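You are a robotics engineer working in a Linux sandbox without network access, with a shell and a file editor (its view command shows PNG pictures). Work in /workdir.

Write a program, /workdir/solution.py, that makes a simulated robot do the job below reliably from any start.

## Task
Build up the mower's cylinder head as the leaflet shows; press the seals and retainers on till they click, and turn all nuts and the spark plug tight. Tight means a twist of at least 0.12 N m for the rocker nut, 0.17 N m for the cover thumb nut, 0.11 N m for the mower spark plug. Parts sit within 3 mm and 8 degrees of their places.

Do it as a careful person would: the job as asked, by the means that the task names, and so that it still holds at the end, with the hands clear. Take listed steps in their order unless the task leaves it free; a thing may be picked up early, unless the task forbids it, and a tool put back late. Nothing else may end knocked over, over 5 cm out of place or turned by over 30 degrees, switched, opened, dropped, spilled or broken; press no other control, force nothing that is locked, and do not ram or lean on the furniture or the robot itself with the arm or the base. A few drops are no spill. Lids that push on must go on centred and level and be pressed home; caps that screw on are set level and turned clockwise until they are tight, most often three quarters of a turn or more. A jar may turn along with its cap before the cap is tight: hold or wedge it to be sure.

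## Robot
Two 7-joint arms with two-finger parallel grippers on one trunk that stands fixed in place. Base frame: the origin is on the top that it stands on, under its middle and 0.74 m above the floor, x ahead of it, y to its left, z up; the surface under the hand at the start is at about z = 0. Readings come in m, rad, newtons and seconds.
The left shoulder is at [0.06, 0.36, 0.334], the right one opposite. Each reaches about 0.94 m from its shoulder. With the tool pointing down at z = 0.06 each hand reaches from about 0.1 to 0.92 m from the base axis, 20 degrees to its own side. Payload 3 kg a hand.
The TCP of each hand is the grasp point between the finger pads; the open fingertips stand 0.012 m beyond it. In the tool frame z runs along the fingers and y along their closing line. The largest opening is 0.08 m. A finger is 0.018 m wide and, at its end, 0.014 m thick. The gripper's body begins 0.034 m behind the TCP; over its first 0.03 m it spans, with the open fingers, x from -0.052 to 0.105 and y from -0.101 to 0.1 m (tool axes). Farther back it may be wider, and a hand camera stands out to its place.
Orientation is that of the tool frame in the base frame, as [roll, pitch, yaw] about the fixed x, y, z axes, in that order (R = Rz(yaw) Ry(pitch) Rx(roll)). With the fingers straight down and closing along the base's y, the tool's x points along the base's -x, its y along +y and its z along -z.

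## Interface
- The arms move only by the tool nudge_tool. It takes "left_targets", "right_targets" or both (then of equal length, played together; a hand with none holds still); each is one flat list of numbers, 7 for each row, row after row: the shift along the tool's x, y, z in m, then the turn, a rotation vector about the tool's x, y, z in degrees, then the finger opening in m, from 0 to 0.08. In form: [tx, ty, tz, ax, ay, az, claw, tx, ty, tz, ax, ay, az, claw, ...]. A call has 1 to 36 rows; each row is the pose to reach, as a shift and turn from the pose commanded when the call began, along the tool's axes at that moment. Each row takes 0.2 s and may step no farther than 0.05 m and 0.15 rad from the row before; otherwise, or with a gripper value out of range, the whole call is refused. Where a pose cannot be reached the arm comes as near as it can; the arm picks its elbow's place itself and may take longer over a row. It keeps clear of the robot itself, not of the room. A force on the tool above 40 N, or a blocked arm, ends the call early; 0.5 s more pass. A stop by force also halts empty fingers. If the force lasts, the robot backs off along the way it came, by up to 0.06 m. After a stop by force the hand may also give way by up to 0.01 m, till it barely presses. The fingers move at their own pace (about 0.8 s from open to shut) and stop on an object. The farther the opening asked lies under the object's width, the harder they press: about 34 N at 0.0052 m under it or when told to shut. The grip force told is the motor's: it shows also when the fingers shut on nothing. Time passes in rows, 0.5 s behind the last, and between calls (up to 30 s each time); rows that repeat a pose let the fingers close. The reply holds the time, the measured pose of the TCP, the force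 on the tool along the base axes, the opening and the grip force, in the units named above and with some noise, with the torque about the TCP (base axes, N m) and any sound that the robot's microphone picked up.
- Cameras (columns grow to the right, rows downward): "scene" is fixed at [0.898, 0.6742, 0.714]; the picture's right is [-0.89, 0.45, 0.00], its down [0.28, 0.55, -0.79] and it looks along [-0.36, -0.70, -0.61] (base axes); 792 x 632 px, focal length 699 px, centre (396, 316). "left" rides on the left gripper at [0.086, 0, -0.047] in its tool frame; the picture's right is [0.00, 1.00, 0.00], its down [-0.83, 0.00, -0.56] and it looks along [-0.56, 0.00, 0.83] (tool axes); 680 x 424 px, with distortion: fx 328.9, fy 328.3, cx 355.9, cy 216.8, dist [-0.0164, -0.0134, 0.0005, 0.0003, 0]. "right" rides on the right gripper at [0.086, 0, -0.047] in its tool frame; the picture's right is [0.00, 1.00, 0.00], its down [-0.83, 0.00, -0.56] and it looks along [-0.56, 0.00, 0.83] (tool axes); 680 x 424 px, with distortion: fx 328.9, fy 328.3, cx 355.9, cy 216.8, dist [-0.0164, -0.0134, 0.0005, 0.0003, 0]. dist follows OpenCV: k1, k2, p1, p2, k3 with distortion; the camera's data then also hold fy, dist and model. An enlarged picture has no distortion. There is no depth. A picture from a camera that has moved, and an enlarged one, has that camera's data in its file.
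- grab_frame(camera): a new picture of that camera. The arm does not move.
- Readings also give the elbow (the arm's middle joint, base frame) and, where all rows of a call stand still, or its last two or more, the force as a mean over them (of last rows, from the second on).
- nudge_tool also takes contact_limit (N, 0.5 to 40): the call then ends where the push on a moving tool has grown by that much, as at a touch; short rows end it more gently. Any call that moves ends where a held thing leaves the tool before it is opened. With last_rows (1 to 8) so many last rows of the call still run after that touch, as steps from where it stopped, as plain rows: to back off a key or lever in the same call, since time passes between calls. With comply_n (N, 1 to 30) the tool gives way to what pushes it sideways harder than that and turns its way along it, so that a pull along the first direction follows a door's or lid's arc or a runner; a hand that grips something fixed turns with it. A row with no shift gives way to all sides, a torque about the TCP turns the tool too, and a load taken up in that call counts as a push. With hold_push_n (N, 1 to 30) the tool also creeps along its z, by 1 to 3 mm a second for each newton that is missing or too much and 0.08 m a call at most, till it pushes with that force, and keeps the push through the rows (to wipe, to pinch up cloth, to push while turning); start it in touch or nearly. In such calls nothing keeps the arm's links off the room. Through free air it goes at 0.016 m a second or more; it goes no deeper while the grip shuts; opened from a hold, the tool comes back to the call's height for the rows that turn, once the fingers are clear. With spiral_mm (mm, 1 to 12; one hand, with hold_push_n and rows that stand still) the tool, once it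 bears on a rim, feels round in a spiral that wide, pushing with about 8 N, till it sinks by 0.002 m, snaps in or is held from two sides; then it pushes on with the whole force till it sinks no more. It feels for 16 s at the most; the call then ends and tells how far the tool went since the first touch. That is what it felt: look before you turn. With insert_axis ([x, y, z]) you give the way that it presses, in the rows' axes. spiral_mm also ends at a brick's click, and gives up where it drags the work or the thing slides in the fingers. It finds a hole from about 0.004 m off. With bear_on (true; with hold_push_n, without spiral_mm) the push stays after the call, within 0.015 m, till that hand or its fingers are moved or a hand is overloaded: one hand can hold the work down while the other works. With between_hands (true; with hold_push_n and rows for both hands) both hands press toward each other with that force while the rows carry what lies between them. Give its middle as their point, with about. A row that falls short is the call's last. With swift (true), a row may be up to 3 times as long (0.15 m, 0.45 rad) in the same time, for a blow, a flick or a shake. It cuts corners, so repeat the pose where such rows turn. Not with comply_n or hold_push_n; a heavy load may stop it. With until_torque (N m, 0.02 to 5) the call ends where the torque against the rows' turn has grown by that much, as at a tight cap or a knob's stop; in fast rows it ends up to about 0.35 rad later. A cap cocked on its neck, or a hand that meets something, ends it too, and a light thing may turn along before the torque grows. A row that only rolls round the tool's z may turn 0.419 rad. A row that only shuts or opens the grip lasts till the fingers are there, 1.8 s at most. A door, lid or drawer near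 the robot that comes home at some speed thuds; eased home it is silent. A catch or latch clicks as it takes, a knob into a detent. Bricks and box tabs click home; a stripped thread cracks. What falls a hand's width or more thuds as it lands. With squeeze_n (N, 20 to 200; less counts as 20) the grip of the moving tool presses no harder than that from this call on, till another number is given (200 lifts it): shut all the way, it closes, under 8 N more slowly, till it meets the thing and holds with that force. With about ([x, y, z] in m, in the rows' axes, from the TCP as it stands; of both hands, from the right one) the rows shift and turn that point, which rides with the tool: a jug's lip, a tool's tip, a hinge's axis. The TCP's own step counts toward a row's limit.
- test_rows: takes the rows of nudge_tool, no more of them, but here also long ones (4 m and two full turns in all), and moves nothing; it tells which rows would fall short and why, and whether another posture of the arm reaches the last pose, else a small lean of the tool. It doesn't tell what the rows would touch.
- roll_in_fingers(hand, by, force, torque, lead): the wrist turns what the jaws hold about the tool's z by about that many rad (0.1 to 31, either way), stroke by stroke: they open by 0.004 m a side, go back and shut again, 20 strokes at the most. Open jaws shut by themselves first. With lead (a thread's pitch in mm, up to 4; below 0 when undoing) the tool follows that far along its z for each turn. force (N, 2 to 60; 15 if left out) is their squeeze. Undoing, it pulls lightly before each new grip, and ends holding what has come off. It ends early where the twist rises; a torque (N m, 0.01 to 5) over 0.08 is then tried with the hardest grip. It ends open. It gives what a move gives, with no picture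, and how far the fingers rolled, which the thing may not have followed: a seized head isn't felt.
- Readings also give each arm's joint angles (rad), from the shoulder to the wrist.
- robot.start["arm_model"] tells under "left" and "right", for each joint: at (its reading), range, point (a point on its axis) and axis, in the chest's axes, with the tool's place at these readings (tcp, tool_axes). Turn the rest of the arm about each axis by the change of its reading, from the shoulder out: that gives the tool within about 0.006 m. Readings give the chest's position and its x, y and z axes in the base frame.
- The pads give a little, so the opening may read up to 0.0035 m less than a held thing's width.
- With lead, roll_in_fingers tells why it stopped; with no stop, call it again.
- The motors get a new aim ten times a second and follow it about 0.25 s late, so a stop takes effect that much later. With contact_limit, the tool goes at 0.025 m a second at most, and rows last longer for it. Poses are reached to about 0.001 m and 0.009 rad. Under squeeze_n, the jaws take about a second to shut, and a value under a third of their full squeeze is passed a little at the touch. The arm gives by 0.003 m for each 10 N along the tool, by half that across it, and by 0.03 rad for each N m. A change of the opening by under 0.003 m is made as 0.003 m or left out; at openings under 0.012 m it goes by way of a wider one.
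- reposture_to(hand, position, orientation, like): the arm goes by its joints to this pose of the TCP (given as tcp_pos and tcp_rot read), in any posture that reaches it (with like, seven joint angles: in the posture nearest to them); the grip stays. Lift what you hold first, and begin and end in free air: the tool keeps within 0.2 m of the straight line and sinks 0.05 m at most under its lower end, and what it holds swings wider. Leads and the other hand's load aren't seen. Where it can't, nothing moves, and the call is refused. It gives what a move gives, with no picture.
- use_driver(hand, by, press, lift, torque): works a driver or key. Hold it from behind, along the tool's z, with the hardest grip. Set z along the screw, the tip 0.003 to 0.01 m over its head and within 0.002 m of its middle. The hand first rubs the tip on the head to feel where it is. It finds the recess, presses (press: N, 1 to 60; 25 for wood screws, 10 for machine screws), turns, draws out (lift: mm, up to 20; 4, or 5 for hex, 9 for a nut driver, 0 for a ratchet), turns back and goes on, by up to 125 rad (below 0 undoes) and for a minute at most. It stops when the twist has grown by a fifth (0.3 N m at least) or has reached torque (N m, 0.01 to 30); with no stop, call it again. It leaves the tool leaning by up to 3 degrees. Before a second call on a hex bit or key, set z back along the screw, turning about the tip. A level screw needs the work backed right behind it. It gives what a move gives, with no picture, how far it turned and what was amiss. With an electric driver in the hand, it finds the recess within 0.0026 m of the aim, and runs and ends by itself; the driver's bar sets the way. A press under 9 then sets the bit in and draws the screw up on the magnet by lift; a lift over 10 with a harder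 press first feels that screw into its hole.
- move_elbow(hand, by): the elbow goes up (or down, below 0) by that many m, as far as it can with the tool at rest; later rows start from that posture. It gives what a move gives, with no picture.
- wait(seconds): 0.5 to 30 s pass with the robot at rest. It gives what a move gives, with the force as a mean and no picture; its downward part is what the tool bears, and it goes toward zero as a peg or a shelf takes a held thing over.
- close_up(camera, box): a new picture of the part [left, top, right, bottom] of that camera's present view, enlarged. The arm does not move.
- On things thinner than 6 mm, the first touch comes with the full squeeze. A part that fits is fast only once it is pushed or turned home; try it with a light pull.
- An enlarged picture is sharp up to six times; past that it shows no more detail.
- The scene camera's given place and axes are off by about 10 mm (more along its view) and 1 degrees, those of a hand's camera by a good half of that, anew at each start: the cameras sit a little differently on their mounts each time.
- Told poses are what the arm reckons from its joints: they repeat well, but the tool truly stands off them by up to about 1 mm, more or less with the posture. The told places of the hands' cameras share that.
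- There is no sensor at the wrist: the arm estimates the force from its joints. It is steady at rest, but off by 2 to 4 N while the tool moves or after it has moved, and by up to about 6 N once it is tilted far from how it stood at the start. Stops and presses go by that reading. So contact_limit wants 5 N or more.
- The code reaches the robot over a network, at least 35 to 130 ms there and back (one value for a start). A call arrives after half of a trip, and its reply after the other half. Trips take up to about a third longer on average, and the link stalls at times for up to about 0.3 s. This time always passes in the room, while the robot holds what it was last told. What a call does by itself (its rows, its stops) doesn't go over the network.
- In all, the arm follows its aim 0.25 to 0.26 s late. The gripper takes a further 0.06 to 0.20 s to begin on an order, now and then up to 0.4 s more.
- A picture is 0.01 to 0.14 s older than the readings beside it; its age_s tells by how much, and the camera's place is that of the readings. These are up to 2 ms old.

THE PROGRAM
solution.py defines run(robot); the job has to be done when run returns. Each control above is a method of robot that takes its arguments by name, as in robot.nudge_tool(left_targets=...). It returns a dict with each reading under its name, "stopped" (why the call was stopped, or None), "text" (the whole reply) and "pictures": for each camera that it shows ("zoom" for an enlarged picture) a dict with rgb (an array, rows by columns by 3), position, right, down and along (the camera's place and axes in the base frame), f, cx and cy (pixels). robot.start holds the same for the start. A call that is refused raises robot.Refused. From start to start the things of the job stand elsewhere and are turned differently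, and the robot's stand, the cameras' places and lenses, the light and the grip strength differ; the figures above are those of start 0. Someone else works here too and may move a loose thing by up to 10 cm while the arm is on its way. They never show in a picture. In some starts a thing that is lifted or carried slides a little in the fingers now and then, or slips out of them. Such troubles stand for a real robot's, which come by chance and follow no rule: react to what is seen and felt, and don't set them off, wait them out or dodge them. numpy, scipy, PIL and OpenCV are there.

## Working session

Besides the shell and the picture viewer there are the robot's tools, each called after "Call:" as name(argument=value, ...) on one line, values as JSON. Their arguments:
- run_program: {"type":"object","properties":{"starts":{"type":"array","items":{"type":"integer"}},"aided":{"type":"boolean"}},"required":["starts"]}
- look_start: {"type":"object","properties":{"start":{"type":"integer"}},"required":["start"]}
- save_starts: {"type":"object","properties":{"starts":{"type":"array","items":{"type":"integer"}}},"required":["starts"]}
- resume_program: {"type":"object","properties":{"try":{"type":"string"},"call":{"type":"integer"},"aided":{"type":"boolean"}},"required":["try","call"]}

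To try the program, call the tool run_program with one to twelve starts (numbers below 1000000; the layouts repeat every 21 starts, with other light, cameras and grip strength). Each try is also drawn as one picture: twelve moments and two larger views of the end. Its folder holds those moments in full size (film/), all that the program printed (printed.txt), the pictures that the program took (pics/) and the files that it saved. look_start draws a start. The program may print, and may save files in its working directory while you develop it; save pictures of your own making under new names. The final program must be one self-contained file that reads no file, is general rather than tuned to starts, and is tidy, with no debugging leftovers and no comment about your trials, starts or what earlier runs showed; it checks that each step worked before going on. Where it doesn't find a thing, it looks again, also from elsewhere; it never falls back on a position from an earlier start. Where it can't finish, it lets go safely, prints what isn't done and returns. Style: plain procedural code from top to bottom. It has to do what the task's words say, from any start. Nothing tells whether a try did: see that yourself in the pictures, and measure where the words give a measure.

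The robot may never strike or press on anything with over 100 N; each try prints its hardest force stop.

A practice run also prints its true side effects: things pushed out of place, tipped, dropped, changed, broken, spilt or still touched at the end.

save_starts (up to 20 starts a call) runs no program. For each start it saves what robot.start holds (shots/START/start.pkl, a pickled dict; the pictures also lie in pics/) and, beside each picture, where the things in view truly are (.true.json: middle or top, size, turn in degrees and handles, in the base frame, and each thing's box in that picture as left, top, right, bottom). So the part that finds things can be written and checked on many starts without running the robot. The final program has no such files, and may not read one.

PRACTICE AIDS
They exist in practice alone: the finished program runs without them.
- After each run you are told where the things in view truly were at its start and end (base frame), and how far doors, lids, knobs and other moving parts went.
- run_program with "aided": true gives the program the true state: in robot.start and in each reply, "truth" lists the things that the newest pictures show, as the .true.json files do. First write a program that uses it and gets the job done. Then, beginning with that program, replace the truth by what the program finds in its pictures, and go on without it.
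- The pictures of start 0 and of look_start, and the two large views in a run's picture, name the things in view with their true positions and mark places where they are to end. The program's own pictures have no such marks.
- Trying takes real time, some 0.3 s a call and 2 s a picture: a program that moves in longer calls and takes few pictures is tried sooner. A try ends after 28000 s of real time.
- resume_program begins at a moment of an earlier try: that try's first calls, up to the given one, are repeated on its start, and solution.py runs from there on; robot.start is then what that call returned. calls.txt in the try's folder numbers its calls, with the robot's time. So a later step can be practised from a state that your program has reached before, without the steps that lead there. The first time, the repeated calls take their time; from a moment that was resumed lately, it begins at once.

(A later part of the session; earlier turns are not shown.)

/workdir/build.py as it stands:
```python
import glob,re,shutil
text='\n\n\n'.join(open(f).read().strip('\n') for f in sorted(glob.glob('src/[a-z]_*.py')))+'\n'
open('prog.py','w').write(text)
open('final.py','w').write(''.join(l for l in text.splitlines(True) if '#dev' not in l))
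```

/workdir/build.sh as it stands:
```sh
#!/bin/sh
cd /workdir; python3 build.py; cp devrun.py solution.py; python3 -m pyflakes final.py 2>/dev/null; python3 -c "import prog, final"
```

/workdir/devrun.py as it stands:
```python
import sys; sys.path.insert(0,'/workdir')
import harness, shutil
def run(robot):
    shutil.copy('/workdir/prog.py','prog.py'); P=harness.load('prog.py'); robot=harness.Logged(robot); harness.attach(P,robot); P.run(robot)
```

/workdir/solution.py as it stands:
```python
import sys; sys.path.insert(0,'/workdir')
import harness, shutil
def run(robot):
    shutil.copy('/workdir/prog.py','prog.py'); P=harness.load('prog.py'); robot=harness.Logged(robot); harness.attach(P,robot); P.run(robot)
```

```bash
cd /workdir; ./build.sh; wc final.py; sed -n 1,520p final.py
```

```text
 1957 12180 93989 final.py
"""Builds up the mower's cylinder head as the leaflet shows.

Lengths are in mm and angles in degrees. A pose is a 4 x 4 matrix, in the base frame unless
named otherwise. Each thing is described once, as a stack of convex slabs; that gives its
outline for the cameras as well as the room that the gripper has to leave it.
"""
from itertools import product

import cv2
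import numpy as np
from numpy.linalg import inv, norm
from scipy.spatial.transform import Rotation

HANDS = ('left', 'right')
SIDE = {'left': 1, 'right': -1}
TIP = 12  # the fingertips stand this far beyond the TCP
DECK = 85  # height of the head's deck over the table

# What the program knows. Besides the latest readings of both arms it holds:
#   head, mount    the head's pose and the camera's place on the hand, as measured for each arm
#   things, fixed  what lies loose on the table, and what stays there; each with its kind and pose
#   fitted         the parts that are done
#   sockets, homes the rack's sockets that are filled, and the one that each kind was last taken from
#   load           the part in a hand
#   lost, fallen   a part to look for, and the kinds of which one may have toppled
#   offered        whether the part of this step may be on the head
#   clicked        whether a click was heard in this step
state = {}


class Trouble(Exception):
    """A step did not work."""


class Missing(Trouble):
    """A part is nowhere to be seen."""


SETBACKS = (Trouble, ValueError, LookupError, cv2.error)  # the latter come of pictures that make no sense


# ---------------------------------------------------------------- poses and shapes

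def pose(x=0, y=0, z=0, yaw=0, pitch=0, roll=0):
    frame = np.eye(4)
    frame[:3, :3] = Rotation.from_euler('xyz', [roll, pitch, yaw], degrees=True).as_matrix()
    frame[:3, 3] = x, y, z
    return frame


def tool(x=0, y=0, z=0, yaw=0, tilt=0, lean=0):
    """The tool pointing down. A positive tilt raises its camera, lean tips it along the jaws."""
    return pose(x, y, z, yaw, 180 + tilt, lean)


def small(step):
    """The pose of a shift and a rotation vector."""
    frame = np.eye(4)
    frame[:3, :3] = cv2.Rodrigues(np.radians(step[3:6]))[0]
    frame[:3, 3] = step[:3]
    return frame


def raised(frame, height):
    return pose(z=height) @ frame


def apply(frame, points):
    return np.asarray(points) @ frame[:3, :3].T + frame[:3, 3]


def place_of(frame):
    return frame[:3, 3]


def turn_of(frame):
    return Rotation.from_matrix(frame[:3, :3]).as_rotvec(degrees=True)


def yaw_of(frame):
    return np.degrees(np.arctan2(-frame[0, 1], frame[1, 1]))


def angle_between(one, other):
    """The angle between the z axes of two poses."""
    return np.degrees(np.arccos(np.clip(one[:3, 2] @ other[:3, 2], -1, 1)))


def alike(one, other, shift, turn):
    return norm(place_of(one) - place_of(other)) < shift and norm(turn_of(inv(one) @ other)) < turn


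def wrap(angle):
    return (angle + 180) % 360 - 180


def box(x0, x1, y0, y1):
    return [(x1, y0), (x1, y1), (x0, y1), (x0, y0)]


def contour(corners, radius):
    """Points and normals round the hull of discs at the corners, which run counter-clockwise."""
    corners = np.array(corners, float)
    along = np.roll(corners, -1, 0) - corners
    facing = np.arctan2(-along[:, 0], along[:, 1])
    points, angles = [], []
    for i, corner in enumerate(corners):
        sweep = (facing[i] - facing[i - 1]) % (2 * np.pi) or 2 * np.pi
        count = int(np.ceil(sweep / (0.131 if radius > 2 else 0.8)))
        length = int(np.ceil(norm(along[i]) / (4 if norm(along[i]) > 15 else 2)))
        angles += list(facing[i - 1] + sweep * (np.arange(count) + 0.5) / count)
        angles += [facing[i]] * length
        points += [corner] * count + [corner + along[i] * (k + 0.5) / length for k in range(length)]
    normals = np.stack([np.cos(angles), np.sin(angles)], 1)
    return np.array(points) + radius * normals, normals


def slab(corners, radius, bottom, top, edges='outline', bevel=0.0, flat=False):
    """An upright convex prism; a flat one has a plain top on which things may come to lie.

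    Of its edges the cameras use 'outline', 'top', 'sides', 'none', or 'under': only once it has toppled.
    """
    points, normals = contour(corners, radius)
    straight = (norm(normals - np.roll(normals, 1, 0), axis=1) < 1e-9)
    walls = np.unique(np.vstack([normals[straight], normals[::2]]).round(6), axis=0)
    planes = [(*wall, 0, -(np.array(corners) @ wall).max() - radius) for wall in walls]
    return dict(points=points, normals=normals, bottom=bottom, top=top, edges=edges, bevel=bevel, flat=flat,
                planes=np.array(planes + [(0, 0, 1, -top), (0, 0, -1, bottom)]))


def hole(corners, radius, top, far_radius=None, far_top=None):
    """A hole, which shows its upper rim on the near side and maybe a lower one on the far side."""
    points, normals = contour(corners, radius)
    return dict(points=points, normals=normals, top=top, edges='hole',
                far_points=points + normals * ((far_radius or radius) - radius),
                far_top=top if far_top is None else far_top)


def pit(corners, radius):
    """A hole in the underside."""
    return dict(hole(corners, radius, 0), edges='pit')


def solids(shape):
    return [piece for piece in shape if 'planes' in piece]


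AXIS = [(0, 0)]
HEXAGON = [(48, -46), (48, 46), (0, 80), (-48, 46), (-48, -46), (0, -80)]
ROCKER = [(-36, -3), (-30, -5.2), (0, -10), (25, -7.3), (29, -5.3), (31.3, -2), (31.3, 2), (29, 5.3),
          (25, 7.3), (0, 10), (-30, 5.2), (-36, 3)]
SPANNER_FLATS = [(11.9 * np.cos(angle), 11.9 * np.sin(angle)) for angle in np.radians(range(0, 360, 60))]
BOTH = (1, -1)

SHAPES = {
    'seal': [slab(AXIS, 7.2, 6.9, 12, bevel=0.3), slab(AXIS, 7.5, 0, 6.9, 'sides'), hole(AXIS, 3.2, 12),
             pit(AXIS, 6.2)],
    'spring': [slab(AXIS, 12.2, 2.5, 30, bevel=2.5), hole(AXIS, 9, 28)],
    'retainer': [slab(AXIS, 12.46, 3.8, 10.5, bevel=1), slab(AXIS, 8.4, 0, 3.8, 'under'),
                 hole(AXIS, 4.74, 10.5, 3.22, 9), pit(AXIS, 3.3)],
    'plate': [slab(box(-13.8, 13.8, -29.8, 29.8), 8.1, 0, 2.7),
              slab(box(-14.5, 14.5, -2, 2), 0.8, 2.7, 18.5, 'top')]
    + [hole([(-12, 26 * s)], 6.1, 2.7, far_top=0.5) for s in BOTH]
    + [hole([(12, 26 * s)], 4.55, 2.7, far_top=0.5) for s in BOTH]
    + [pit([(u, 26 * s)], radius) for u, radius in ((-12, 6.1), (12, 4.55)) for s in BOTH],
    'pushrod': [slab(AXIS, 3.08, 0, 94, bevel=1.6)],
    'rocker': [slab(ROCKER, 1, 5.9, 15.5), slab([(24, 0)], 7.2, 0, 5.9, 'under'), slab([(24, 0)], 4, 15.5, 19, 'none'),
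               slab(box(-34.4, -25.6, -5.3, 5.3), 0.1, 0, 5.9, 'under'), hole(AXIS, 3.35, 15.5), pit([(24, 0)], 3.8)],
    'rocker nut': [slab(AXIS, 8.6, 3.5, 15, 'top'), slab(AXIS, 6.8, 0, 3.5, 'under'), hole(AXIS, 3.2, 15),
                   pit(AXIS, 3.2)],
    'gasket': [slab(HEXAGON, 12, 0, 4), hole(box(-47.8, 47.8, -45.8, 45.8), 0.1, 4, far_top=0)]
    + [hole([(0, 80 * s)], 3.65, 4) for s in BOTH],
    'cover': [slab(HEXAGON, 12, 0, 4, flat=True), slab(box(-36.6, 36.6, -35.1, 35.1), 10.9, 4, 75, 'top', 3.5),
              slab(box(-42, 42, -40, 40), 11, 4, 30, 'none'), slab(AXIS, 11, 75, 91, 'none'),
              slab(AXIS, 12.6, 91, 97, 'top', 0.6)] + [hole([(0, 80 * s)], 3.7, 4) for s in BOTH],
    'thumb nut': [slab(AXIS, 11.3, 21, 32, bevel=1.5), slab(AXIS, 7.95, 0, 21), pit(AXIS, 3.2)],
    'plug': [slab(SPANNER_FLATS, 0.1, 19.9, 30.1, 'top')] + [slab(AXIS, *step) for step in (
        (7, 0, 11.4, 'sides'), (10, 11.4, 19.9), (6.9, 30.8, 38), (5.9, 38, 48, 'sides'), (5.65, 48, 58, 'sides'),
        (4, 58, 61.3, 'top'), (2.95, 61.3, 68.3, 'top'), (2.1, 68.3, 69, 'top'))],
    'rack': [slab(box(-23, 23, -70, 70), 1, 0, 40, 'top', flat=True)],
    'board': [slab(box(-66, 66, -62, 62), 0.1, 0, 5, 'none', flat=True)]
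    + [slab(box(-66, 66, 52.5 * s - 4, 52.5 * s + 4), 0.1, 5, 16, 'none') for s in BOTH],
    'leaflet': [slab(box(-297, 0, -209, 209), 0.1, -130, 0, 'top')],
    'head': [slab(HEXAGON, 12, -10, 0, 'top', flat=True), slab(box(-46, 46, -48, 48), 12, -DECK, -10, 'none'),
             slab([(94, 0), (55, 6), (55, -6)], 17, -DECK, -24.6, 'none'), hole([(94, 0)], 7.7, -24.6),
             slab(box(-57, 106, -92, 92), 8, -DECK, -76, 'none', flat=True)]
    + [slab([(u, 86 * s)], 10, -76, -68, 'none') for u in (-51, 100) for s in BOTH]
    + [piece for s in BOTH for piece in (
        slab([(-30, 26 * s)], 5.4, 3, 12, 'sides'), slab([(-30, 26 * s)], 3, 12, 44, 'sides'),
        slab([(0, 26 * s)], 5, 0, 44, 'sides'), slab([(0, 26 * s)], 3, 44, 61, 'none'),
        slab([(0, 80 * s)], 3, 0, 17, 'none'), hole([(24, 26 * s)], 3.7, 0))],
}


def fingers(opening):
    """Both fingers, in the tool frame."""
    steps = ((9, 15, -6, TIP), (10.5, 21, -20, -6), (10.5, 26, -34, -20))
    return [slab(box(-width, width, *sorted((s * opening / 2, s * (opening / 2 + thick)))), 0.1, z0, z1)
            for s in BOTH for width, thick, z0, z1 in steps]


def skin(shape, spacing=4):
    """Points all over the walls and the upper faces of a shape's slabs."""
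    found = []
    for piece in solids(shape):
        low, high = piece['points'].min(0), piece['points'].max(0)
        grid = np.mgrid[low[0]:high[0]:spacing, low[1]:high[1]:spacing].reshape(2, -1).T
        walls = piece['planes'][:-2]
        found.append(at_height(grid[(grid @ walls[:, :2].T + walls[:, 3]).max(1) < 0], piece['top']))
        count = int(np.ceil((piece['top'] - piece['bottom']) / 8)) + 1
        found += [at_height(piece['points'], z) for z in np.linspace(piece['bottom'], piece['top'], count)]
    return np.vstack(found)


def at_height(points, height):
    return np.column_stack([points, np.broadcast_to(height, len(points))])


PALM = skin([slab(box(-12, 12, -92, 92), 9, -110, -34), slab(box(-52, -20, -21, 21), 0.1, -80, -45),
             slab(box(68, 105, -22, 22), 0.1, -95, -44), slab(AXIS, 52, -210, -110)])
WRIST = skin([slab(AXIS, 52, -55, 135)], 12)  # along the sixth joint's axis
SKINS = {kind: skin(shape, 2 if np.abs(shape[0]['points']).max() < 40 else 4) for kind, shape in SHAPES.items()}


def hidden(points, eye, shape, frame):
    """Which of the points a shape hides from the eye."""
    back = inv(frame)
    points, eye = apply(back, points), apply(back, eye)
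    covered = np.zeros(len(points), bool)
    for piece in solids(shape):
        planes = piece['planes']
        here = points @ planes[:, :3].T + planes[:, 3] + 0.4
        there = planes[:, :3] @ eye + planes[:, 3] + 0.4
        crossing = here / np.where(np.abs(here - there) < 1e-9, 1e-9, here - there)
        enter = np.where(here > 0, np.where(there < here, crossing, 2), 0).max(1)
        leave = np.where((there > 0) & (there > here), crossing, 1).min(1)
        covered |= (enter < leave) & (enter < 1)
    return covered


def clearance(points, things):
    """How far the points stay from the things, with all that lies under an upright one counted in."""
    least = 30.0
    low, high = points.min(0) - 30, points.max(0) + 30
    for thing in things:
        frame = thing['pose']
        for piece in solids(SHAPES[thing['kind']]):
            rims = apply(frame, np.vstack([at_height(piece['points'], piece[z]) for z in ('top', 'bottom')]))
            near, far = rims.min(0), rims.max(0)
            if (far < low).any() or (near > high).any():
                continue
            close = points[(points < far + least).all(1) & (points[:, :2] > near[:2] - least).all(1)]
            if len(close):
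                planes = piece['planes'][:-1] if frame[2, 2] > 0.9 else piece['planes']
                gaps = apply(inv(frame), close) @ planes[:, :3].T + planes[:, 3]
                least = max(0.0, min(least, gaps.max(1).min()))
    return least


# ---------------------------------------------------------------- moving the arms

def act(name, **arguments):
    """Calls the robot and keeps its readings."""
    try:
        reply = getattr(state['robot'], name)(**arguments)
    except state['robot'].Refused as refusal:
        raise Trouble('%s was refused: %s' % (name, refusal))
    state.update({key: value for key, value in reply.items() if key.startswith(HANDS)})
    state['clicked'] |= 'snap' in str(reply.get('heard'))
    return reply


def tcp(hand):
    return pose(*np.multiply(state[hand + '_tcp_pos'], 1000), *np.degrees(state[hand + '_tcp_rot'])[::-1])


def width(hand):
    return state[hand + '_gripper_width'] * 1000


def shoulder(hand):
    return np.array([60, 360 * SIDE[hand], 334])


def bearing(hand, frame):
    x, y, _ = place_of(frame) - shoulder(hand)
    return np.degrees(np.arctan2(y, x))


def inward(hand, frame):
    """The direction across the tool, in its own axes, in which the arm leaves the wrist."""
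    across = apply(inv(frame), shoulder(hand) + [0, 0, 100]) * [1, 1, 0]
    return across / norm(across)


def wrist_roll(hand, frame):
    """About how far the last joint stands from the middle of its range."""
    x, y, _ = inward(hand, frame)
    return wrap(np.degrees(np.arctan2(y, x)) + 45 * SIDE[hand])


def sixth_joint(hand, frame):
    return apply(frame, 88 * inward(hand, frame) - [0, 0, 210])


def wrist_points(hand, frame):
    """The bulge at the forearm's end. With a tilted tool it may hang lower, as the elbow happens to lie."""
    x, y, _ = inward(hand, frame)
    points = apply(frame @ pose(88 * x, 88 * y, -210, np.degrees(np.arctan2(y, x)), 0, -90), WRIST)
    return points - [0, 0, min(15, angle_between(frame, tool()) / 2)]


def stretch(hand, frame):
    """How far the arm has to reach from its shoulder."""
    return norm(sixth_joint(hand, frame) - shoulder(hand))


def reachable(hand, frame):
    """Whether the wrist's range, the arm's length and the fold of its elbow allow a pose."""
    outward = (sixth_joint(hand, frame) - shoulder(hand))[:2]
    return (abs(wrist_roll(hand, frame)) < 140 and outward @ frame[:2, 2] < 0.7 * norm(outward)
            and stretch(hand, frame) < 697 and norm(outward) > 220)


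def play_rows(hand, rows, **options):
    """Runs rows of shift, turn and opening, as nudge_tool takes them but in mm."""
    state['opening'][hand] = rows[-1][6]
    scaled = np.array(rows, float) * [0.001, 0.001, 0.001, 1, 1, 1, 0.001]
    return act('nudge_tool', **{hand + '_targets': scaled.ravel().tolist()}, **options)


def play(hand, poses, openings=None, **options):
    """Runs one row for each pose."""
    back = inv(tcp(hand))
    openings = np.broadcast_to(state['opening'][hand] if openings is None else openings, len(poses))
    return play_rows(hand, [[*place_of(back @ goal), *turn_of(back @ goal), opening]
                            for goal, opening in zip(poses, openings)], **options)


def jaws(hand, opening):
    return play_rows(hand, [[0, 0, 0, 0, 0, 0, opening]])


def line(hand, start, goal, step=45):
    """Poses from start to goal, turning about the vertical the way round that the wrist allows."""
    spin = wrist_roll(hand, goal) - wrist_roll(hand, start) + wrap(bearing(hand, goal) - bearing(hand, start))
    spin += wrap(yaw_of(goal) - yaw_of(start) - spin)
    rest = turn_of(inv(pose(yaw=spin) @ start) @ goal)
    shift = place_of(goal) - place_of(start)
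    count = int(max(1, np.ceil(norm(shift) / step), np.ceil((abs(spin) + norm(rest)) / 8)))
    poses = []
    for share in np.arange(1, count + 1) / count:
        poses.append(pose(yaw=spin * share) @ start @ small([0, 0, 0, *(rest * share)]))
        poses[-1][:3, 3] = place_of(start) + shift * share
    return poses


def follow(hand, poses, openings=None, **options):
    """Goes through any number of poses. Tells why it was stopped on the way, if it was."""
    openings = np.broadcast_to(state['opening'][hand] if openings is None else openings, len(poses))
    while poses:
        back = inv(tcp(hand))
        count = next((i for i, p in enumerate(poses) if i == 36 or i and norm(turn_of(back @ p)) > 165), len(poses))
        stopped = play(hand, poses[:count], openings[:count], **options)['stopped']
        if stopped:
            return stopped
        poses, openings = poses[count:], openings[count:]
    return None


def move(hand, goal, step=45, **options):
    return follow(hand, line(hand, tcp(hand), goal, step), **options)


def feel(hand, goal, limit=6):
    """Moves slowly to a pose. Tells whether something was met on the way."""
    return move(hand, goal, max(5, norm(place_of(goal) - place_of(tcp(hand))) / 34), contact_limit=limit)


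def settle(hand, goal, tolerance=0.7):
    for _ in range(2):
        if not alike(tcp(hand), goal, tolerance, 0.5):
            follow(hand, line(hand, tcp(hand), goal) + [goal])


def travel(hand, goal, opening=None, height=230):
    """Goes up, across in front of the leaflet and down to a pose. The jaws move once they are up."""
    start = tcp(hand)
    way = [raised(start, max(0, height - start[2, 3])), raised(goal, max(0, height - goal[2, 3]))]
    if norm(place_of(goal)[:2] - place_of(start)[:2]) > 100 and min(way[0][2, 3], way[1][2, 3]) < 320:
        way[1:1] = [pose(x=410 - end[0, 3]) @ end for end in way if end[0, 3] < 400]
    legs = [line(hand, begin, end) if not np.allclose(begin, end) else []
            for begin, end in zip([start] + way, way + [goal])]
    poses = sum(legs, []) + [goal]
    before = state['opening'][hand]
    openings = [before if opening is None or index < len(legs[0]) else opening for index in range(len(poses))]
    stopped = follow(hand, poses, openings)
    if stopped:
        raise Trouble(stopped.split(';')[0])
    if not alike(tcp(hand), goal, 6, 4):
        raise Trouble('the %s arm did not get to its place' % hand)


def raise_elbow(hand):
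    """Brings the elbow back up if it has swung out to the side."""
    side = np.cross(sixth_joint(hand, tcp(hand)) - shoulder(hand), [0, 0, 1])
    if abs((np.multiply(state[hand + '_elbow'], 1000) - shoulder(hand)) @ side) > 70 * norm(side):
        act('move_elbow', hand=hand, by=0.2)


def wound_up(hand):
    """Whether the shoulder has turned nearly as far as it goes."""
    return abs(state[hand + '_joint angles'][0]) > 2.4


def park(hand):
    """Takes a hand up and out to its own side."""
    rest = tool(440, 560 * SIDE[hand], 340)
    if alike(tcp(hand), rest, 20, 10):
        return
    try:
        travel(hand, rest, height=260)
    except Trouble:
        if tcp(hand)[2, 3] < 250:
            raise
        act('reposture_to', hand=hand, position=(place_of(rest) / 1000).tolist(), orientation=[np.pi, 0, np.pi],
            like=state['robot'].start[hand + '_joint angles'])
    raise_elbow(hand)


def other_hand(hand):
    return 'right' if hand == 'left' else 'left'


def hand_at(spot):
    return 'left' if spot[1] > -50 else 'right'


def use(hand):
    """Gives one hand the room by parking the other."""
    park(other_hand(hand))


# ---------------------------------------------------------------- pictures and outlines

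def camera_pose(shot):
    frame = np.eye(4)
    frame[:3, :3] = Rotation.from_matrix(np.array([shot['right'], shot['down'], shot['along']]).T).as_matrix()
    frame[:3, 3] = np.multiply(shot['position'], 1000)
    return frame


def eye_of(shot):
    return shot['tool'] @ state['mount'][shot['hand']]


def project(shot, points, eye=None):
    """The pixels at which a picture shows points."""
    seen = apply(inv(eye_of(shot) if eye is None else eye), points)
    x, y = seen[..., 0] / np.maximum(seen[..., 2], 1), seen[..., 1] / np.maximum(seen[..., 2], 1)
    k1, k2, p1, p2, k3 = shot.get('dist', np.zeros(5))
    r = np.minimum(x * x + y * y, 2)
    gain = 1 + r * (k1 + r * (k2 + r * k3))
    x, y = x * gain + 2 * p1 * x * y + p2 * (r + 2 * x * x), y * gain + p1 * (r + 2 * y * y) + 2 * p2 * x * y
    return np.stack([shot['f'] * x + shot['cx'], shot.get('fy', shot['f']) * y + shot['cy']], -1) - 0.5


def picture(hand, points=None):
    """A picture from a hand's camera, enlarged so that the points fill it if there are any."""
    if points is None:
        shot = act('grab_frame', camera=hand)['pictures'][hand]
    else:
        lens = dict(state['lens'][hand], hand=hand, tool=tcp(hand))
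        size = np.array(lens['rgb'].shape[1::-1], float)
        seen = np.clip(project(lens, points), 0, size)
        half = size / 2 * np.clip(((seen.max(0) - seen.min(0)) / size).max(), 1 / 6, 1)
        middle = np.clip((seen.max(0) + seen.min(0)) / 2, half, size - half)
        corners = np.clip([middle - half, middle + half], 0, size)
        shot = act('close_up', camera=hand, box=corners.ravel().tolist())['pictures']['zoom']
    shot = dict(shot, hand=hand, wide=points is None, opening=width(hand),
                tool=camera_pose(shot) @ inv(state['told mount'][hand]))
    shot['smooth'] = cv2.GaussianBlur(shot['rgb'].astype(np.float32), (0, 0), 1.0)
    return shot


def around(kind, frame, margin):
    """The corners of a box round a thing."""
    pieces = solids(SHAPES[kind])
    points = np.vstack([piece['points'] for piece in pieces])
    low = [*points.min(0), min(piece['bottom'] for piece in pieces)]
    high = [*points.max(0), max(piece['top'] for piece in pieces)]
    ends = zip(np.subtract(low, margin), np.add(high, margin))
    return apply(frame, np.stack(np.meshgrid(*ends), -1).reshape(-1, 3))


def outline(shot, kind, frame, others=()):
    """The edges of a thing that a picture should show: points, directions and weights in its frame."""
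    eye = place_of(eye_of(shot))
    local = apply(inv(frame), eye)
    found = []
    for piece in SHAPES[kind]:
        points, normals, edges = piece['points'], piece['normals'], piece['edges']
        facing = ((local[:2] - points) * normals).sum(1)
        near = facing > 0
        along = at_height(normals[:, ::-1] * [-1, 1], 0)
        length = norm(np.roll(points, 1, 0) - np.roll(points, -1, 0), axis=1) / 2
        above = local[2] > piece['top']
        if edges in ('hole', 'pit'):
            rim = np.where(near[:, None], at_height(points, piece['top']),
                           at_height(piece['far_points'], piece['far_top']))
            face_on = (local[2] - piece['top']) / norm(local) * (1 if edges == 'hole' else -1)
            found.append((rim, along, 2 * length * (face_on > 0.15), at_height(points, piece['top'])))
            continue
        if frame[2, 2] < 0.3 and edges != 'none' and kind not in ('plate', 'plug'):
            edges = 'outline'
        top, bottom = piece['top'] - piece['bevel'], piece['bottom']
        if edges in ('outline', 'top'):
            shown = (near != above) | (above and edges == 'top' and not piece['bevel'])
            found.append((at_height(points, top), along, length * shown, at_height(points, piece['top'])))
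        if edges == 'outline':
```

```bash
cd /workdir; grep 'passed its limit' runs/035_*/log.txt | cut -c1-140; python3 brief.py 035_start265 520 545 | cut -c1-220
```

```text
runs/035_start265/log.txt: 539   1023  1689   ! nudge_tool None stopped in row 5 (right hand): the force on the tool passed its limit at 40 
runs/035_start266/log.txt: 169    257   415   ! nudge_tool snap stopped in row 2 (left hand): the force on the tool passed its limit at 40 N
runs/035_start266/log.txt: 217    391   672   ! nudge_tool snap stopped in row 2 (left hand): the force on the tool passed its limit at 40 N
runs/035_start267/log.txt: 188    266   451   ! nudge_tool snap stopped in row 2 (left hand): the force on the tool passed its limit at 40 N
runs/035_start268/log.txt: 440    766  1286   ! nudge_tool None stopped in row 2 (right hand): the force on the tool passed its limit at 40 
runs/035_start273/log.txt:  77    122   204   ! nudge_tool None stopped in row 2 (left hand): the force on the tool passed its limit at 40 N
runs/035_start273/log.txt: 482    896  1406   ! nudge_tool None stopped in row 1 (right hand): the force on the tool passed its limit at 40 
runs/035_start273/log.txt: 486    904  1428   ! nudge_tool None stopped in row 1 (right hand): the force on the tool passed its limit at 40 
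== runs/035_start265  run:- RT- run:- RT- [!539 None stopped in row 5 (right hand): the force on the tool passed its limit at 40 N (the readings ] run:- S.67 ok
545 1031s thumb nut:
```

```bash
cd /workdir; sed -n 520,1010p final.py
```

```text
        if edges == 'outline':
            rim = at_height(points, bottom)
            found.append((rim, along, length * (near != (local[2] < bottom)), rim))
        if edges in ('outline', 'sides') and top - bottom > 4:
            count = int((top - bottom) // 2)
            for i in np.flatnonzero(near != np.roll(near, 1)):
                graze = points[i if abs(facing[i]) < abs(facing[i - 1]) else i - 1]
                wall = at_height(np.tile(graze, (count, 1)), np.linspace(bottom + 1, top - 1, count))
                slant = norm(local[:2] - graze) / norm(local - wall[0])
                found.append((wall, np.tile([0, 0, 1], (count, 1)), np.full(count, 2 * slant), wall))
    points, along, weights, tests = (np.concatenate(column) for column in zip(*found))
    keep = weights > 0
    points, along, weights, tests = points[keep], along[keep], weights[keep], apply(frame, tests[keep])
    pixels = project(shot, apply(frame, points))
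    keep = (pixels > 4).all(1) & (pixels < np.array(shot['rgb'].shape[1::-1]) - 5).all(1)
    blockers = [(SHAPES[kind], frame), (fingers(shot['opening']), shot['tool'])]
    for shape, where in blockers + [(SHAPES[thing['kind']], thing['pose']) for thing in others]:
        keep[keep] = ~hidden(tests[keep], eye, shape, where)
    return points[keep], along[keep], weights[keep]


def drawn(shot, frame, points, along):
    """Where outline points lie in a picture, and the normals of the outline there."""
    pixels = project(shot, apply(frame, points))
    tangent = project(shot, apply(frame, points + 0.1 * along)) - pixels
    return pixels, tangent[:, ::-1] * [1, -1] / (norm(tangent, axis=1, keepdims=True) + 1e-9)


def edge_field(shot):
    """For each pixel the doubled direction of its edge, as a complex number no longer than one."""
    if 'field' not in shot:
        across, down = (cv2.Sobel(shot['smooth'], cv2.CV_32F, *axis) / 8 for axis in ((1, 0), (0, 1)))
        slope = across + 1j * down
        power = (np.abs(slope) ** 2).sum(2)
        shot['grain'] = float(np.sqrt(np.median(power)))
        damping = np.sqrt(power) * 5 + (2 * shot['grain'] + 0.7) ** 2
        shot['field'] = ((slope ** 2).sum(2) / (power + damping)).astype(np.complex64)
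    return shot['field']


def edge_scores(shot, pixels, normals, weights, span):
    """How well an outline lies on edges, for each shift in the picture up to span."""
    span = int(span)
    field = np.pad(edge_field(shot), span)
    score = np.zeros((2 * span + 1,) * 2, np.float32)
    wanted = (normals[:, 0] - 1j * normals[:, 1]) ** 2 * weights / (weights.sum() + 1e-9)
    for (u, v), direction in zip(pixels.round().astype(int), wanted.astype(np.complex64)):
        score += (field[v:v + 2 * span + 1, u:u + 2 * span + 1] * direction).real
    return cv2.GaussianBlur(score, (0, 0), 0.8)


def peak(scores):
    """The best shift in a table of scores, and its score."""
    v, u = np.unravel_index(scores.argmax(), scores.shape)
    return np.array([u, v]) - len(scores) // 2, scores[v, u]


def nearest_edges(shot, pixels, normals, reach):
    """The distance along each normal to the edge that suits best, and how far that can be trusted."""
    edge_field(shot)
    steps = np.arange(-reach - 2, reach + 2.01, 0.5)
    profile = 0
    for aside in (-1.5, 0, 1.5):
        spots = ((pixels + aside * normals[:, ::-1] * [-1, 1])[:, None] + steps[:, None] * normals[:, None])
        profile = profile + cv2.remap(shot['smooth'], spots.astype(np.float32), None, cv2.INTER_LINEAR,
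                                      borderMode=cv2.BORDER_REPLICATE) / 3
    slope, steps = norm(profile[:, 4:] - profile[:, :-4], axis=2) / 2, steps[2:-2]
    crest = np.pad((slope[:, 1:-1] >= slope[:, :-2]) & (slope[:, 1:-1] > slope[:, 2:]), ((0, 0), (1, 1)))
    best = np.clip((slope * crest * np.exp(-0.5 * (steps / reach) ** 2)).argmax(1), 1, len(steps) - 2)
    rows = np.arange(len(best))
    before, top, after = (slope[rows, best + k] for k in (-1, 0, 1))
    offsets = steps[best] + 0.25 * np.clip((before - after) / np.minimum(before - 2 * top + after, -1e-6), -1, 1)
    return offsets, np.clip(top / (shot['grain'] + 0.5) - 1, 0, 1) * crest[rows, best]


def pixel_scale(shot, frame):
    """Pixels for each mm at a pose."""
    return shot['f'] / max(apply(inv(eye_of(shot)), place_of(frame))[2], 30)


def shifted(shot, frame, shift):
    """A pose moved on the level by as much as a shift in a picture."""
    pixels = project(shot, place_of(frame) + np.eye(3) * [1, 1, 0])
    return pose(*np.linalg.solve((pixels[:2] - pixels[2]).T, shift)) @ frame


def middle_of(kind, frame):
    """Level axes through the middle of a thing, with x along its own."""
    return pose(*around(kind, frame, 0).mean(0), np.degrees(np.arctan2(frame[1, 0], frame[0, 0])))


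def fit(shots, kind, guess, spread, search=0, pivot=None, others=(), mount_spread=(0,) * 6):
    """Lays a thing's outline on the edges in the pictures. Gives its pose and the share that is matched.

    spread is the doubt about the guess along and about the axes of pivot, search the distance
    within which the outline is first looked for. With mount_spread the camera is fitted as well.
    """
    hand = shots[0]['hand']
    pivot = guess if pivot is None else pivot
    body, mount = inv(pivot) @ guess, state['mount'][hand]
    spread = np.array([*spread, *mount_spread], float)
    free = np.flatnonzero(spread)
    change = np.zeros(12)
    frame, match = guess, 0.0
    for round_number, reach in enumerate((8, 6, 4, 3, 2.5, 2.5)):
        slopes, misses, trusts, matched, total = [], [], [], 0, 0
        for shot in shots:
            points, along, weights = outline(shot, kind, frame, others)
            if len(points) < 6:
                continue
            pixels, normals = drawn(shot, frame, points, along)
            shift = np.zeros(2)
            if search and round_number == 0:
                span = min(search * pixel_scale(shot, frame), 110) + 2
                shift = peak(edge_scores(shot, pixels, normals, weights, span))[0]
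            offsets, trust = nearest_edges(shot, pixels + shift, normals, reach)
            columns = []
            for index in free:
                probe = change + 0.01 * (np.arange(12) == index)
                eye = shot['tool'] @ mount @ small(probe[6:])
                moved = project(shot, apply(pivot @ small(probe) @ body, points), eye)
                columns.append(((moved - pixels) * normals).sum(1) / 0.01 * spread[index])
            slopes.append(np.stack(columns, 1))
            misses.append(offsets + normals @ shift)
            trusts.append(trust * weights * 30 / weights.sum())
            aligned = (edge_field(shot)[tuple(pixels.round().astype(int)[:, ::-1].T)]
                       * (normals[:, 0] - 1j * normals[:, 1]) ** 2).real > 0.08
            matched += (weights * aligned * (trust > 0) * (np.abs(offsets) < 2)).sum()
            total += weights.sum()
        if not slopes:
            return guess, 0.0
        slopes, misses, trusts = np.vstack(slopes), np.concatenate(misses), np.concatenate(trusts)
        step = np.zeros(len(free))
        widest = max(reach / 2, np.abs(misses).mean())
        for softness in np.geomspace(widest, max(0.7, reach / 6), 8):
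            weighted = slopes.T * trusts / (1 + ((misses - slopes @ step) / softness) ** 2)
            pull = weighted @ misses - change[free] / spread[free]
            step = np.linalg.solve(weighted @ slopes + np.eye(len(free)), pull)
        change[free] += step * spread[free]
        frame, match = pivot @ small(change) @ body, matched / total
        state['mount'][hand] = mount @ small(change[6:])
    return frame, match


def best_yaw(shot, kind, frame, turns, search):
    """The pose among some turns about the vertical whose outline lies best on edges."""
    scores = []
    for turn in turns:
        turned = pose(*place_of(frame), turn) @ pose(*-place_of(frame)) @ frame
        points, along, weights = outline(shot, kind, turned)
        score = edge_scores(shot, *drawn(shot, turned, points, along), weights, search * pixel_scale(shot, frame)).max()
        scores.append((score, turn, turned))
    return max(scores, key=lambda entry: entry[:2])[2]


# ---------------------------------------------------------------- finding things

# How things look from above: colour, the height of their foot over the table, the turns to try.
LOOKS = {
    'head': ('grey', DECK, range(-40, 41, 5)),
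    'cover': ('neutral', 0, range(-90, 90, 10)),
    'gasket': ('warm', 16, range(-90, 90, 10)),
    'rack': ('warm', 0, range(-90, 90, 10)),
    'plate': ('warm', 0, range(-90, 90, 15)),
    'rocker': ('red', 0, range(-180, 180, 15)),
    'spring': ('blue', 0, [0]),
    'retainer': ('warm', 0, [0]),
    'thumb nut': ('neutral', 0, [0]),
    'rocker nut': ('neutral', 0, [0]),
    'seal': ('green', 0, [0]),
}
ROUND = ('spring', 'retainer', 'thumb nut', 'rocker nut', 'seal')
SOCKETS = [('pushrod', -49.5, 8), ('pushrod', -8.7, 8), ('plug', 44.3, 26)]  # along the rack, and foot height


def begin(robot):
    state.clear()
    state.update(robot.start, robot=robot, things=[], fitted=[], fixed=[], head={}, sockets=set(SOCKETS),
                 homes={}, fallen=set(), lost=None, load=None, clicked=False, table_tint={})
    state['lens'] = {hand: robot.start['pictures'][hand] for hand in HANDS}
    state['opening'] = {hand: min(80, width(hand)) for hand in HANDS}
    state['told mount'] = {hand: inv(tcp(hand)) @ camera_pose(state['lens'][hand]) for hand in HANDS}
    state['mount'] = dict(state['told mount'])


def aim(hand, target, distance, yaw, tilt):
    """The tool pose from which the camera looks at a point."""
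    turned = tool(yaw=yaw, tilt=tilt)
    return pose(*(target - apply(turned @ state['mount'][hand], [0, 0, distance]))) @ turned


def look_down(hand, x, y, height, tilt=28):
    """Brings the camera over a spot, or as near to it as the arm reaches."""
    turned = tool(tilt=tilt)
    goal = pose(*([x, y, height] - place_of(turned @ state['mount'][hand]))) @ turned
    outward = (place_of(goal) - shoulder(hand))[:2]
    for _ in range(40):
        if stretch(hand, goal) > 660 or not reachable(hand, goal):
            goal = pose(*((-10 if stretch(hand, goal) > 500 else 10) * outward / norm(outward))) @ goal
    travel(hand, goal, 80, height=min(230, goal[2, 3]))
    raise_elbow(hand)


def table_height(hand):
    return state['head'][hand][2, 3] - DECK if hand in state['head'] else 0.0


def tints(shot):
    """Red against green, green against blue and brightness of each pixel, less those of the table."""
    red, green, blue = np.moveaxis(np.log(shot['smooth'] + 4), 2, 0)
    tint = np.dstack([red - green, green - blue, (red + green + blue) / 3])
    if shot['wide']:
        pixels = project(shot, np.mgrid[330:680:6, -480:480:6, 0:1].reshape(3, -1).T).round().astype(int)
        pixels = pixels[(pixels >= 0).all(1) & (pixels < tint.shape[1::-1]).all(1)]
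        if len(pixels) > 300:
            state['table_tint'][shot['hand']] = np.median(tint[pixels[:, 1], pixels[:, 0]], 0)
    return tint - state['table_tint'][shot['hand']].astype(np.float32)


def colour_of(kind):
    return LOOKS[kind][0] if kind in LOOKS else 'warm' if kind == 'board' else 'neutral'


def coloured(shot, colour):
    """How surely each pixel is of a colour, from 0 to 1."""
    if colour in shot:
        return shot[colour]
    tint = shot['tint'] = shot['tint'] if 'tint' in shot else tints(shot)
    hue, spread, least, most = {'blue': (-127, 30, 0.4, 9), 'green': (160, 30, 0.25, 9), 'red': (0, 25, 0.3, 9),
                                'warm': (78, 30, 0.15, 9)}.get(colour, (-135, 35, 0.09, 0.4))
    strength = np.hypot(tint[..., 0], tint[..., 1])
    sure = np.abs(wrap(np.degrees(np.arctan2(tint[..., 1], tint[..., 0])) - hue)) < spread
    if colour == 'grey':
        sure &= tint[..., 2] > -0.2
    shot[colour] = (sure * (strength < most) * np.clip(2 * strength / least - 1.5, 0, 1)).astype(np.float32)
    return shot[colour]


def stencil(kind, turn, cell):
    """A filter that answers to a thing's upper face in its colour with another colour round it."""
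    points = apply(pose(yaw=turn), at_height(SHAPES[kind][0]['points'], 0))[:, :2] / cell
    half = int(np.abs(points).max() + 9 / cell) + 2
    face = np.zeros((2 * half + 1,) * 2, np.uint8)
    cv2.fillConvexPoly(face, ((points[:, ::-1] + half) * 16).round().astype(np.int32), 1, shift=4)
    away = cv2.distanceTransform(1 - face, cv2.DIST_L2, 3) * cell
    band = (away > 2.5) & (away < 8)
    return (face / face.sum() - band / band.sum()).astype(np.float32)


def candidates(shot, kind, reach):
    """Poses under the camera at which a picture has a patch like the thing, the best first."""
    colour, foot, turns = LOOKS[kind]
    foot += table_height(shot['hand'])
    face = SHAPES[kind][0]
    size = np.abs(face['points']).max()
    cell = 1.0 if size < 20 else 2.0 if size < 50 else 3.0
    steps = np.arange(-reach - size, reach + size, cell)
    xs, ys = place_of(eye_of(shot))[:2, None] + steps
    height = foot + (face['top'] if face['top'] - face['bottom'] < 20 else 0.7 * face['top'])
    spots = np.stack(np.meshgrid(xs, ys, [height], indexing='ij'), -1)[:, :, 0]
    patch = cv2.remap(coloured(shot, colour), project(shot, spots).astype(np.float32), None, cv2.INTER_LINEAR)
    answers = np.array([cv2.filter2D(patch, -1, stencil(kind, turn, cell)) for turn in turns])
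    score, found = answers.max(0), []
    while score.max() > 0.3 and len(found) < 12:
        i, j = np.unravel_index(score.argmax(), score.shape)
        if np.hypot(steps[i], steps[j]) < reach:
            found.append(pose(xs[i], ys[j], foot, turns[answers[:, i, j].argmax()]))
        cv2.circle(score, (int(j), int(i)), int(1.2 * size / cell), 0, -1)
    return found


def silhouette(shot, pieces, frame):
    """The pixels that some slabs of a thing cover."""
    mask = np.zeros(shot['rgb'].shape[:2], np.uint8)
    for piece in pieces:
        rims = np.vstack([at_height(piece['points'], piece[z]) for z in ('top', 'bottom')])
        pixels = np.clip(project(shot, apply(frame, rims)), -2000, 2000)
        cv2.fillConvexPoly(mask, cv2.convexHull((pixels * 16).astype(np.int32)), 1, shift=4)
    return mask


def colour_scores(shot, colours, kind, frame, span, pieces=None):
    """How well colours fill a thing, or its first pieces, and stay out of a band round it, for each shift."""
    span = int(span)
    body = silhouette(shot, solids(SHAPES[kind])[:pieces], frame)
    away = cv2.distanceTransform(1 - silhouette(shot, solids(SHAPES[kind]), frame), cv2.DIST_L2, 3)
    band = np.abs(away / pixel_scale(shot, frame) - 4) < 3
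    if not body.any() or not band.any():
        return np.zeros((2 * span + 1,) * 2)
    u, v, wide, high = cv2.boundingRect(band.astype(np.uint8) | body)
    kernel = (body / body.sum() - band / band.sum()).astype(np.float32)[v:v + high, u:u + wide]
    mask = np.pad(np.max([coloured(shot, colour) for colour in colours], 0), span)
    return cv2.matchTemplate(mask[v:v + high + 2 * span, u:u + wide + 2 * span], kernel, cv2.TM_CCORR)


def centre_on_colour(shot, kind, frame, search):
    shift, likeness = peak(colour_scores(shot, [colour_of(kind)], kind, frame, search * pixel_scale(shot, frame), 1))
    return shifted(shot, frame, shift), likeness


def in_view(shot, frame, things, itself=None):
    """Whether a picture has a free view of a small thing at a pose."""
    points = apply(frame, at_height(box(-9, 9, -9, 9), 14))
    pixels, eye = project(shot, points), place_of(eye_of(shot))
    blockers = [(fingers(shot['opening']), shot['tool'])]
    blockers += [(SHAPES[thing['kind']], thing['pose']) for thing in things if thing is not itself]
    return ((pixels > 12).all() and (pixels < np.array(shot['rgb'].shape[1::-1]) - 12).all()
            and not any(hidden(points, eye, shape, where).sum() > 1 for shape, where in blockers))


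def fixtures(hand):
    """The head with what is fitted to it, and the other things that stay where they are."""
    head = state['head'][hand]
    return ([dict(kind='head', pose=head)] + state['fixed']
            + [dict(kind=kind, pose=head @ seat) for kind, seat in state['fitted']])


def obstacles(hand, *apart):
    return [thing for thing in fixtures(hand) + state['things'] if not any(thing is other for other in apart)]


def distance(one, other):
    return norm(place_of(one['pose'])[:2] - place_of(other['pose'])[:2])


def room(frame, things):
    """How far the middle of a thing's foot is from other things."""
    return clearance(place_of(frame)[None] + [0, 0, 2], things)


def recognise(shot, kind, guess, others):
    """The thing that a picture from above shows near a guess, with a measure of how sure that is."""
    turns = range(-12, 13, 4) if len(LOOKS[kind][2]) > 1 else [0]
    search = max(18, np.abs(SHAPES[kind][0]['points']).max() / 2)
    frame, likeness = max((centre_on_colour(shot, kind, guess @ pose(yaw=turn), search) for turn in turns),
                          key=lambda entry: entry[1])
    frame, match = fit([shot], kind, frame, (1.5, 1.5, 0, 0, 0, 3 * (len(turns) > 1)), others=others)
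    if kind == 'rack':
        plug = pose(0, *SOCKETS[-1][1:])
        frame = max((frame, frame @ pose(yaw=180)), key=lambda rack: np.sum(
            (1 - coloured(shot, 'warm')) * silhouette(shot, SHAPES['plug'][:1], rack @ plug)))
    return dict(kind=kind, pose=frame, sure=likeness * match)


def boards():
    """The gasket's board, once the gasket has been taken from it."""
    return [thing for thing in state['fixed'] if thing['kind'] == 'board']


def belongings(thing):
    """What goes with a thing: the rack's load and the gasket's board."""
    if thing['kind'] == 'rack':
        return [dict(kind=socket[0], pose=thing['pose'] @ pose(0, *socket[1:]), socket=socket)
                for socket in sorted(state['sockets'])]
    if thing['kind'] == 'gasket' and not boards():
        return [dict(kind='board', pose=raised(thing['pose'], -LOOKS['gasket'][1]))]
    return []


def scan(shots):
    """Renews the list of standing things wherever the pictures look down on the table."""
    fixed = fixtures(shots[0]['hand'])
    things, pool = [thing for thing in state['things'] if thing.get('stray')], []
    for thing in (thing for thing in state['things'] if thing['kind'] in LOOKS and not thing.get('stray')):
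        views = [shot for shot in shots if in_view(shot, thing['pose'], fixed + state['things'], thing)]
        faces = [coloured(shot, LOOKS[thing['kind']][0])[silhouette(shot, SHAPES[thing['kind']][:1], thing['pose']) > 0]
                 for shot in views]
        if not views or max(face.mean() for face in faces) > 0.3:
            pool.append(dict(thing, sure=min(thing['sure'], 0.5)))
    for kinds in (('cover', 'gasket', 'rack'), ('plate', 'rocker'), ROUND):
        known = fixed + things
        rivals = [thing for thing in pool if thing['kind'] in kinds]
        for shot in shots:
            for kind in (kind for kind in kinds if kind in state['wanted'] or kind == 'rack'):
                for guess in candidates(shot, kind, 0.62 * eye_of(shot)[2, 3]):
                    if guess[0, 3] < 720 and in_view(shot, guess, known) and room(guess, known) > 0:
                        rivals.append(recognise(shot, kind, guess, known))
        for thing in sorted(rivals, key=lambda rival: -rival['sure']):
            if thing['sure'] > 0.33 and room(thing['pose'], fixed + things) > 5:
                things += [thing] + belongings(thing)
    state['things'] = things


def find_head():
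    """Looks down from high up until the head is seen. Gives its pose and that picture."""
    for x, y in ((430, 0), (480, 150), (480, -100)):
        look_down('left', x, y, 500, 32)
        shot = picture('left')
        fits = [fit([shot], 'head', guess, (8, 8, 8, 0, 0, 4), 8) for guess in candidates(shot, 'head', 260)[:2]]
        head, match = max(fits, key=lambda entry: entry[1], default=(None, 0))
        if match > 0.55:
            return raised(head, DECK - head[2, 3]), shot
    raise Trouble('the cylinder head is not to be seen')


def calibrate(hand, head):
    """Views the head from all round, to learn where it is for this arm and how the camera sits."""
    marks = apply(head, np.vstack([at_height(HEXAGON, 0) * 1.25, [(110, 0, -25)], at_height(box(-30, 0, -30, 30), 50)]))
    shots = []
    for reach, yaw, tilt in ((260, 0, 34), (185, 0, 0), (190, 45, 10), (185, -50, 3), (230, -100, 20), (185, -150, 5)):
        travel(hand, aim(hand, place_of(head) + [10, 0, 0], reach, yaw * SIDE[hand], tilt), 80, height=200)
        act('wait', seconds=0.5)
        shots.append(picture(hand, marks))
    for search in (15, 3):
        head, match = fit(shots, 'head', head, (10, 10, 5, 0, 0, 3), search, mount_spread=(5, 5, 5, 0.7, 0.7, 0.7))
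    if match < 0.6:
        state['mount'][hand] = state['told mount'][hand]
        return False
    state['head'][hand] = head
    return True


def find_leaflet(shot):
    """The leaflet stands behind the head, leaning back."""
    foot = state['head']['left'] @ pose(-120, 0, -DECK)
    foot[1, 3] = 0
    frame = best_yaw(shot, 'leaflet', foot @ pose(pitch=63), range(-16, 17, 2), 90)
    frame = fit([shot], 'leaflet', frame, (40, 40, 0, 0, 0, 0), 90, pivot=foot)[0]
    frame = fit([shot], 'leaflet', frame, (5, 5, 0, 0, 2, 2), pivot=pose(*place_of(frame), yaw_of(frame)))[0]
    return dict(kind='leaflet', pose=frame)


def overview(hand, shift=0):
    """Pictures of one arm's half of the table."""
    use(hand)
    shots = []
    for x, y in ((380, 290), (540, 230)):
        look_down(hand, x + abs(shift) / 2, state['head'][hand][1, 3] + (y + shift) * SIDE[hand], 440)
        shots.append(picture(hand))
    return shots


def survey():
    """Measures the head with both arms and lists the things on the table."""
    use('left')
    head, first = find_head()
    shots = []
    for hand in ('right', 'left'):
        use(hand)
        if not any(calibrate(hand, head) for _ in range(2)):
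            raise Trouble('the head could not be measured with the %s camera' % hand)
        shots += overview(hand)
    state['fixed'].append(find_leaflet(first))
    scan(shots)


# ---------------------------------------------------------------- parts that have fallen

# rolls: the turns about its x axis at which a part may come to rest. hold: the height on it at which
# it is taken to stand it up again. tips: the lean from which it falls over. also: a second colour.
FALLS = {
    'seal': dict(rolls=(0, 90, 180), hold=6, tips=50, also='neutral'),
    'spring': dict(rolls=(0, 90), hold=19, tips=39),
    'retainer': dict(rolls=(0, 90, 180), hold=7, tips=75),
    'plate': dict(rolls=(0, 155), hold=1.4, tips=85),
    'pushrod': dict(rolls=(90, 78), hold=80, tips=0),
    'rocker': dict(rolls=(0, 90, -90, 180), hold=10.5, tips=35),
    'rocker nut': dict(rolls=(0, 90, 180), hold=9, tips=40),
    'thumb nut': dict(rolls=(0, 85, 180), hold=26, tips=25, also='warm'),
    'plug': dict(rolls=(90,), hold=50, tips=0),
}
LARGE = ('gasket', 'cover')  # these look the same after half a turn
OTHER_END = {'spring': pose(z=30, roll=180), 'pushrod': pose(z=94, roll=180)}  # alike at both ends
TABLE = slab(box(-215, 275, -585, 585), 0.1, -1, 0, flat=True)  # measured from the head

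# Spots on the large parts, by the colour that they show.
FLANGE = at_height(np.vstack([contour(HEXAGON, 6)[0][::4], [(x, 53 * s) for x in (-30, 0, 30) for s in BOTH]]), 3)
MARKS = {'gasket': {'warm': FLANGE},
         'cover': {'neutral': np.vstack([FLANGE[::2], at_height(box(-42, 42, -40, 40) * 2, [40] * 4 + [70] * 4)]),
                   'warm': at_height(box(-5, 5, -5, 5), 96)}}


def toppled(thing):
    return thing['pose'][2, 2] < 0.85 and thing['kind'] not in LARGE


def colours_of(kind):
    return {colour_of(kind), FALLS[kind].get('also', colour_of(kind))}


def resting(kind, frame):
    """A part turned as in a pose, with its middle over the origin and its lowest point level with it."""
    points = apply(frame, SKINS[kind])
    return pose(*-(points.min(0) + points.max(0))[:2] / 2, -points[:, 2].min()) @ frame


def bare_faces(shot, things):
    """For each pixel the height of the flat face that it should show, or nan at and near all else."""
    pieces = [(piece, thing['pose']) for thing in things for piece in SHAPES[thing['kind']]]
    pieces.sort(key=lambda entry: entry[1][2, 3] + entry[0]['top'])
    heights = np.full(shot['rgb'].shape[:2], np.nan)
```

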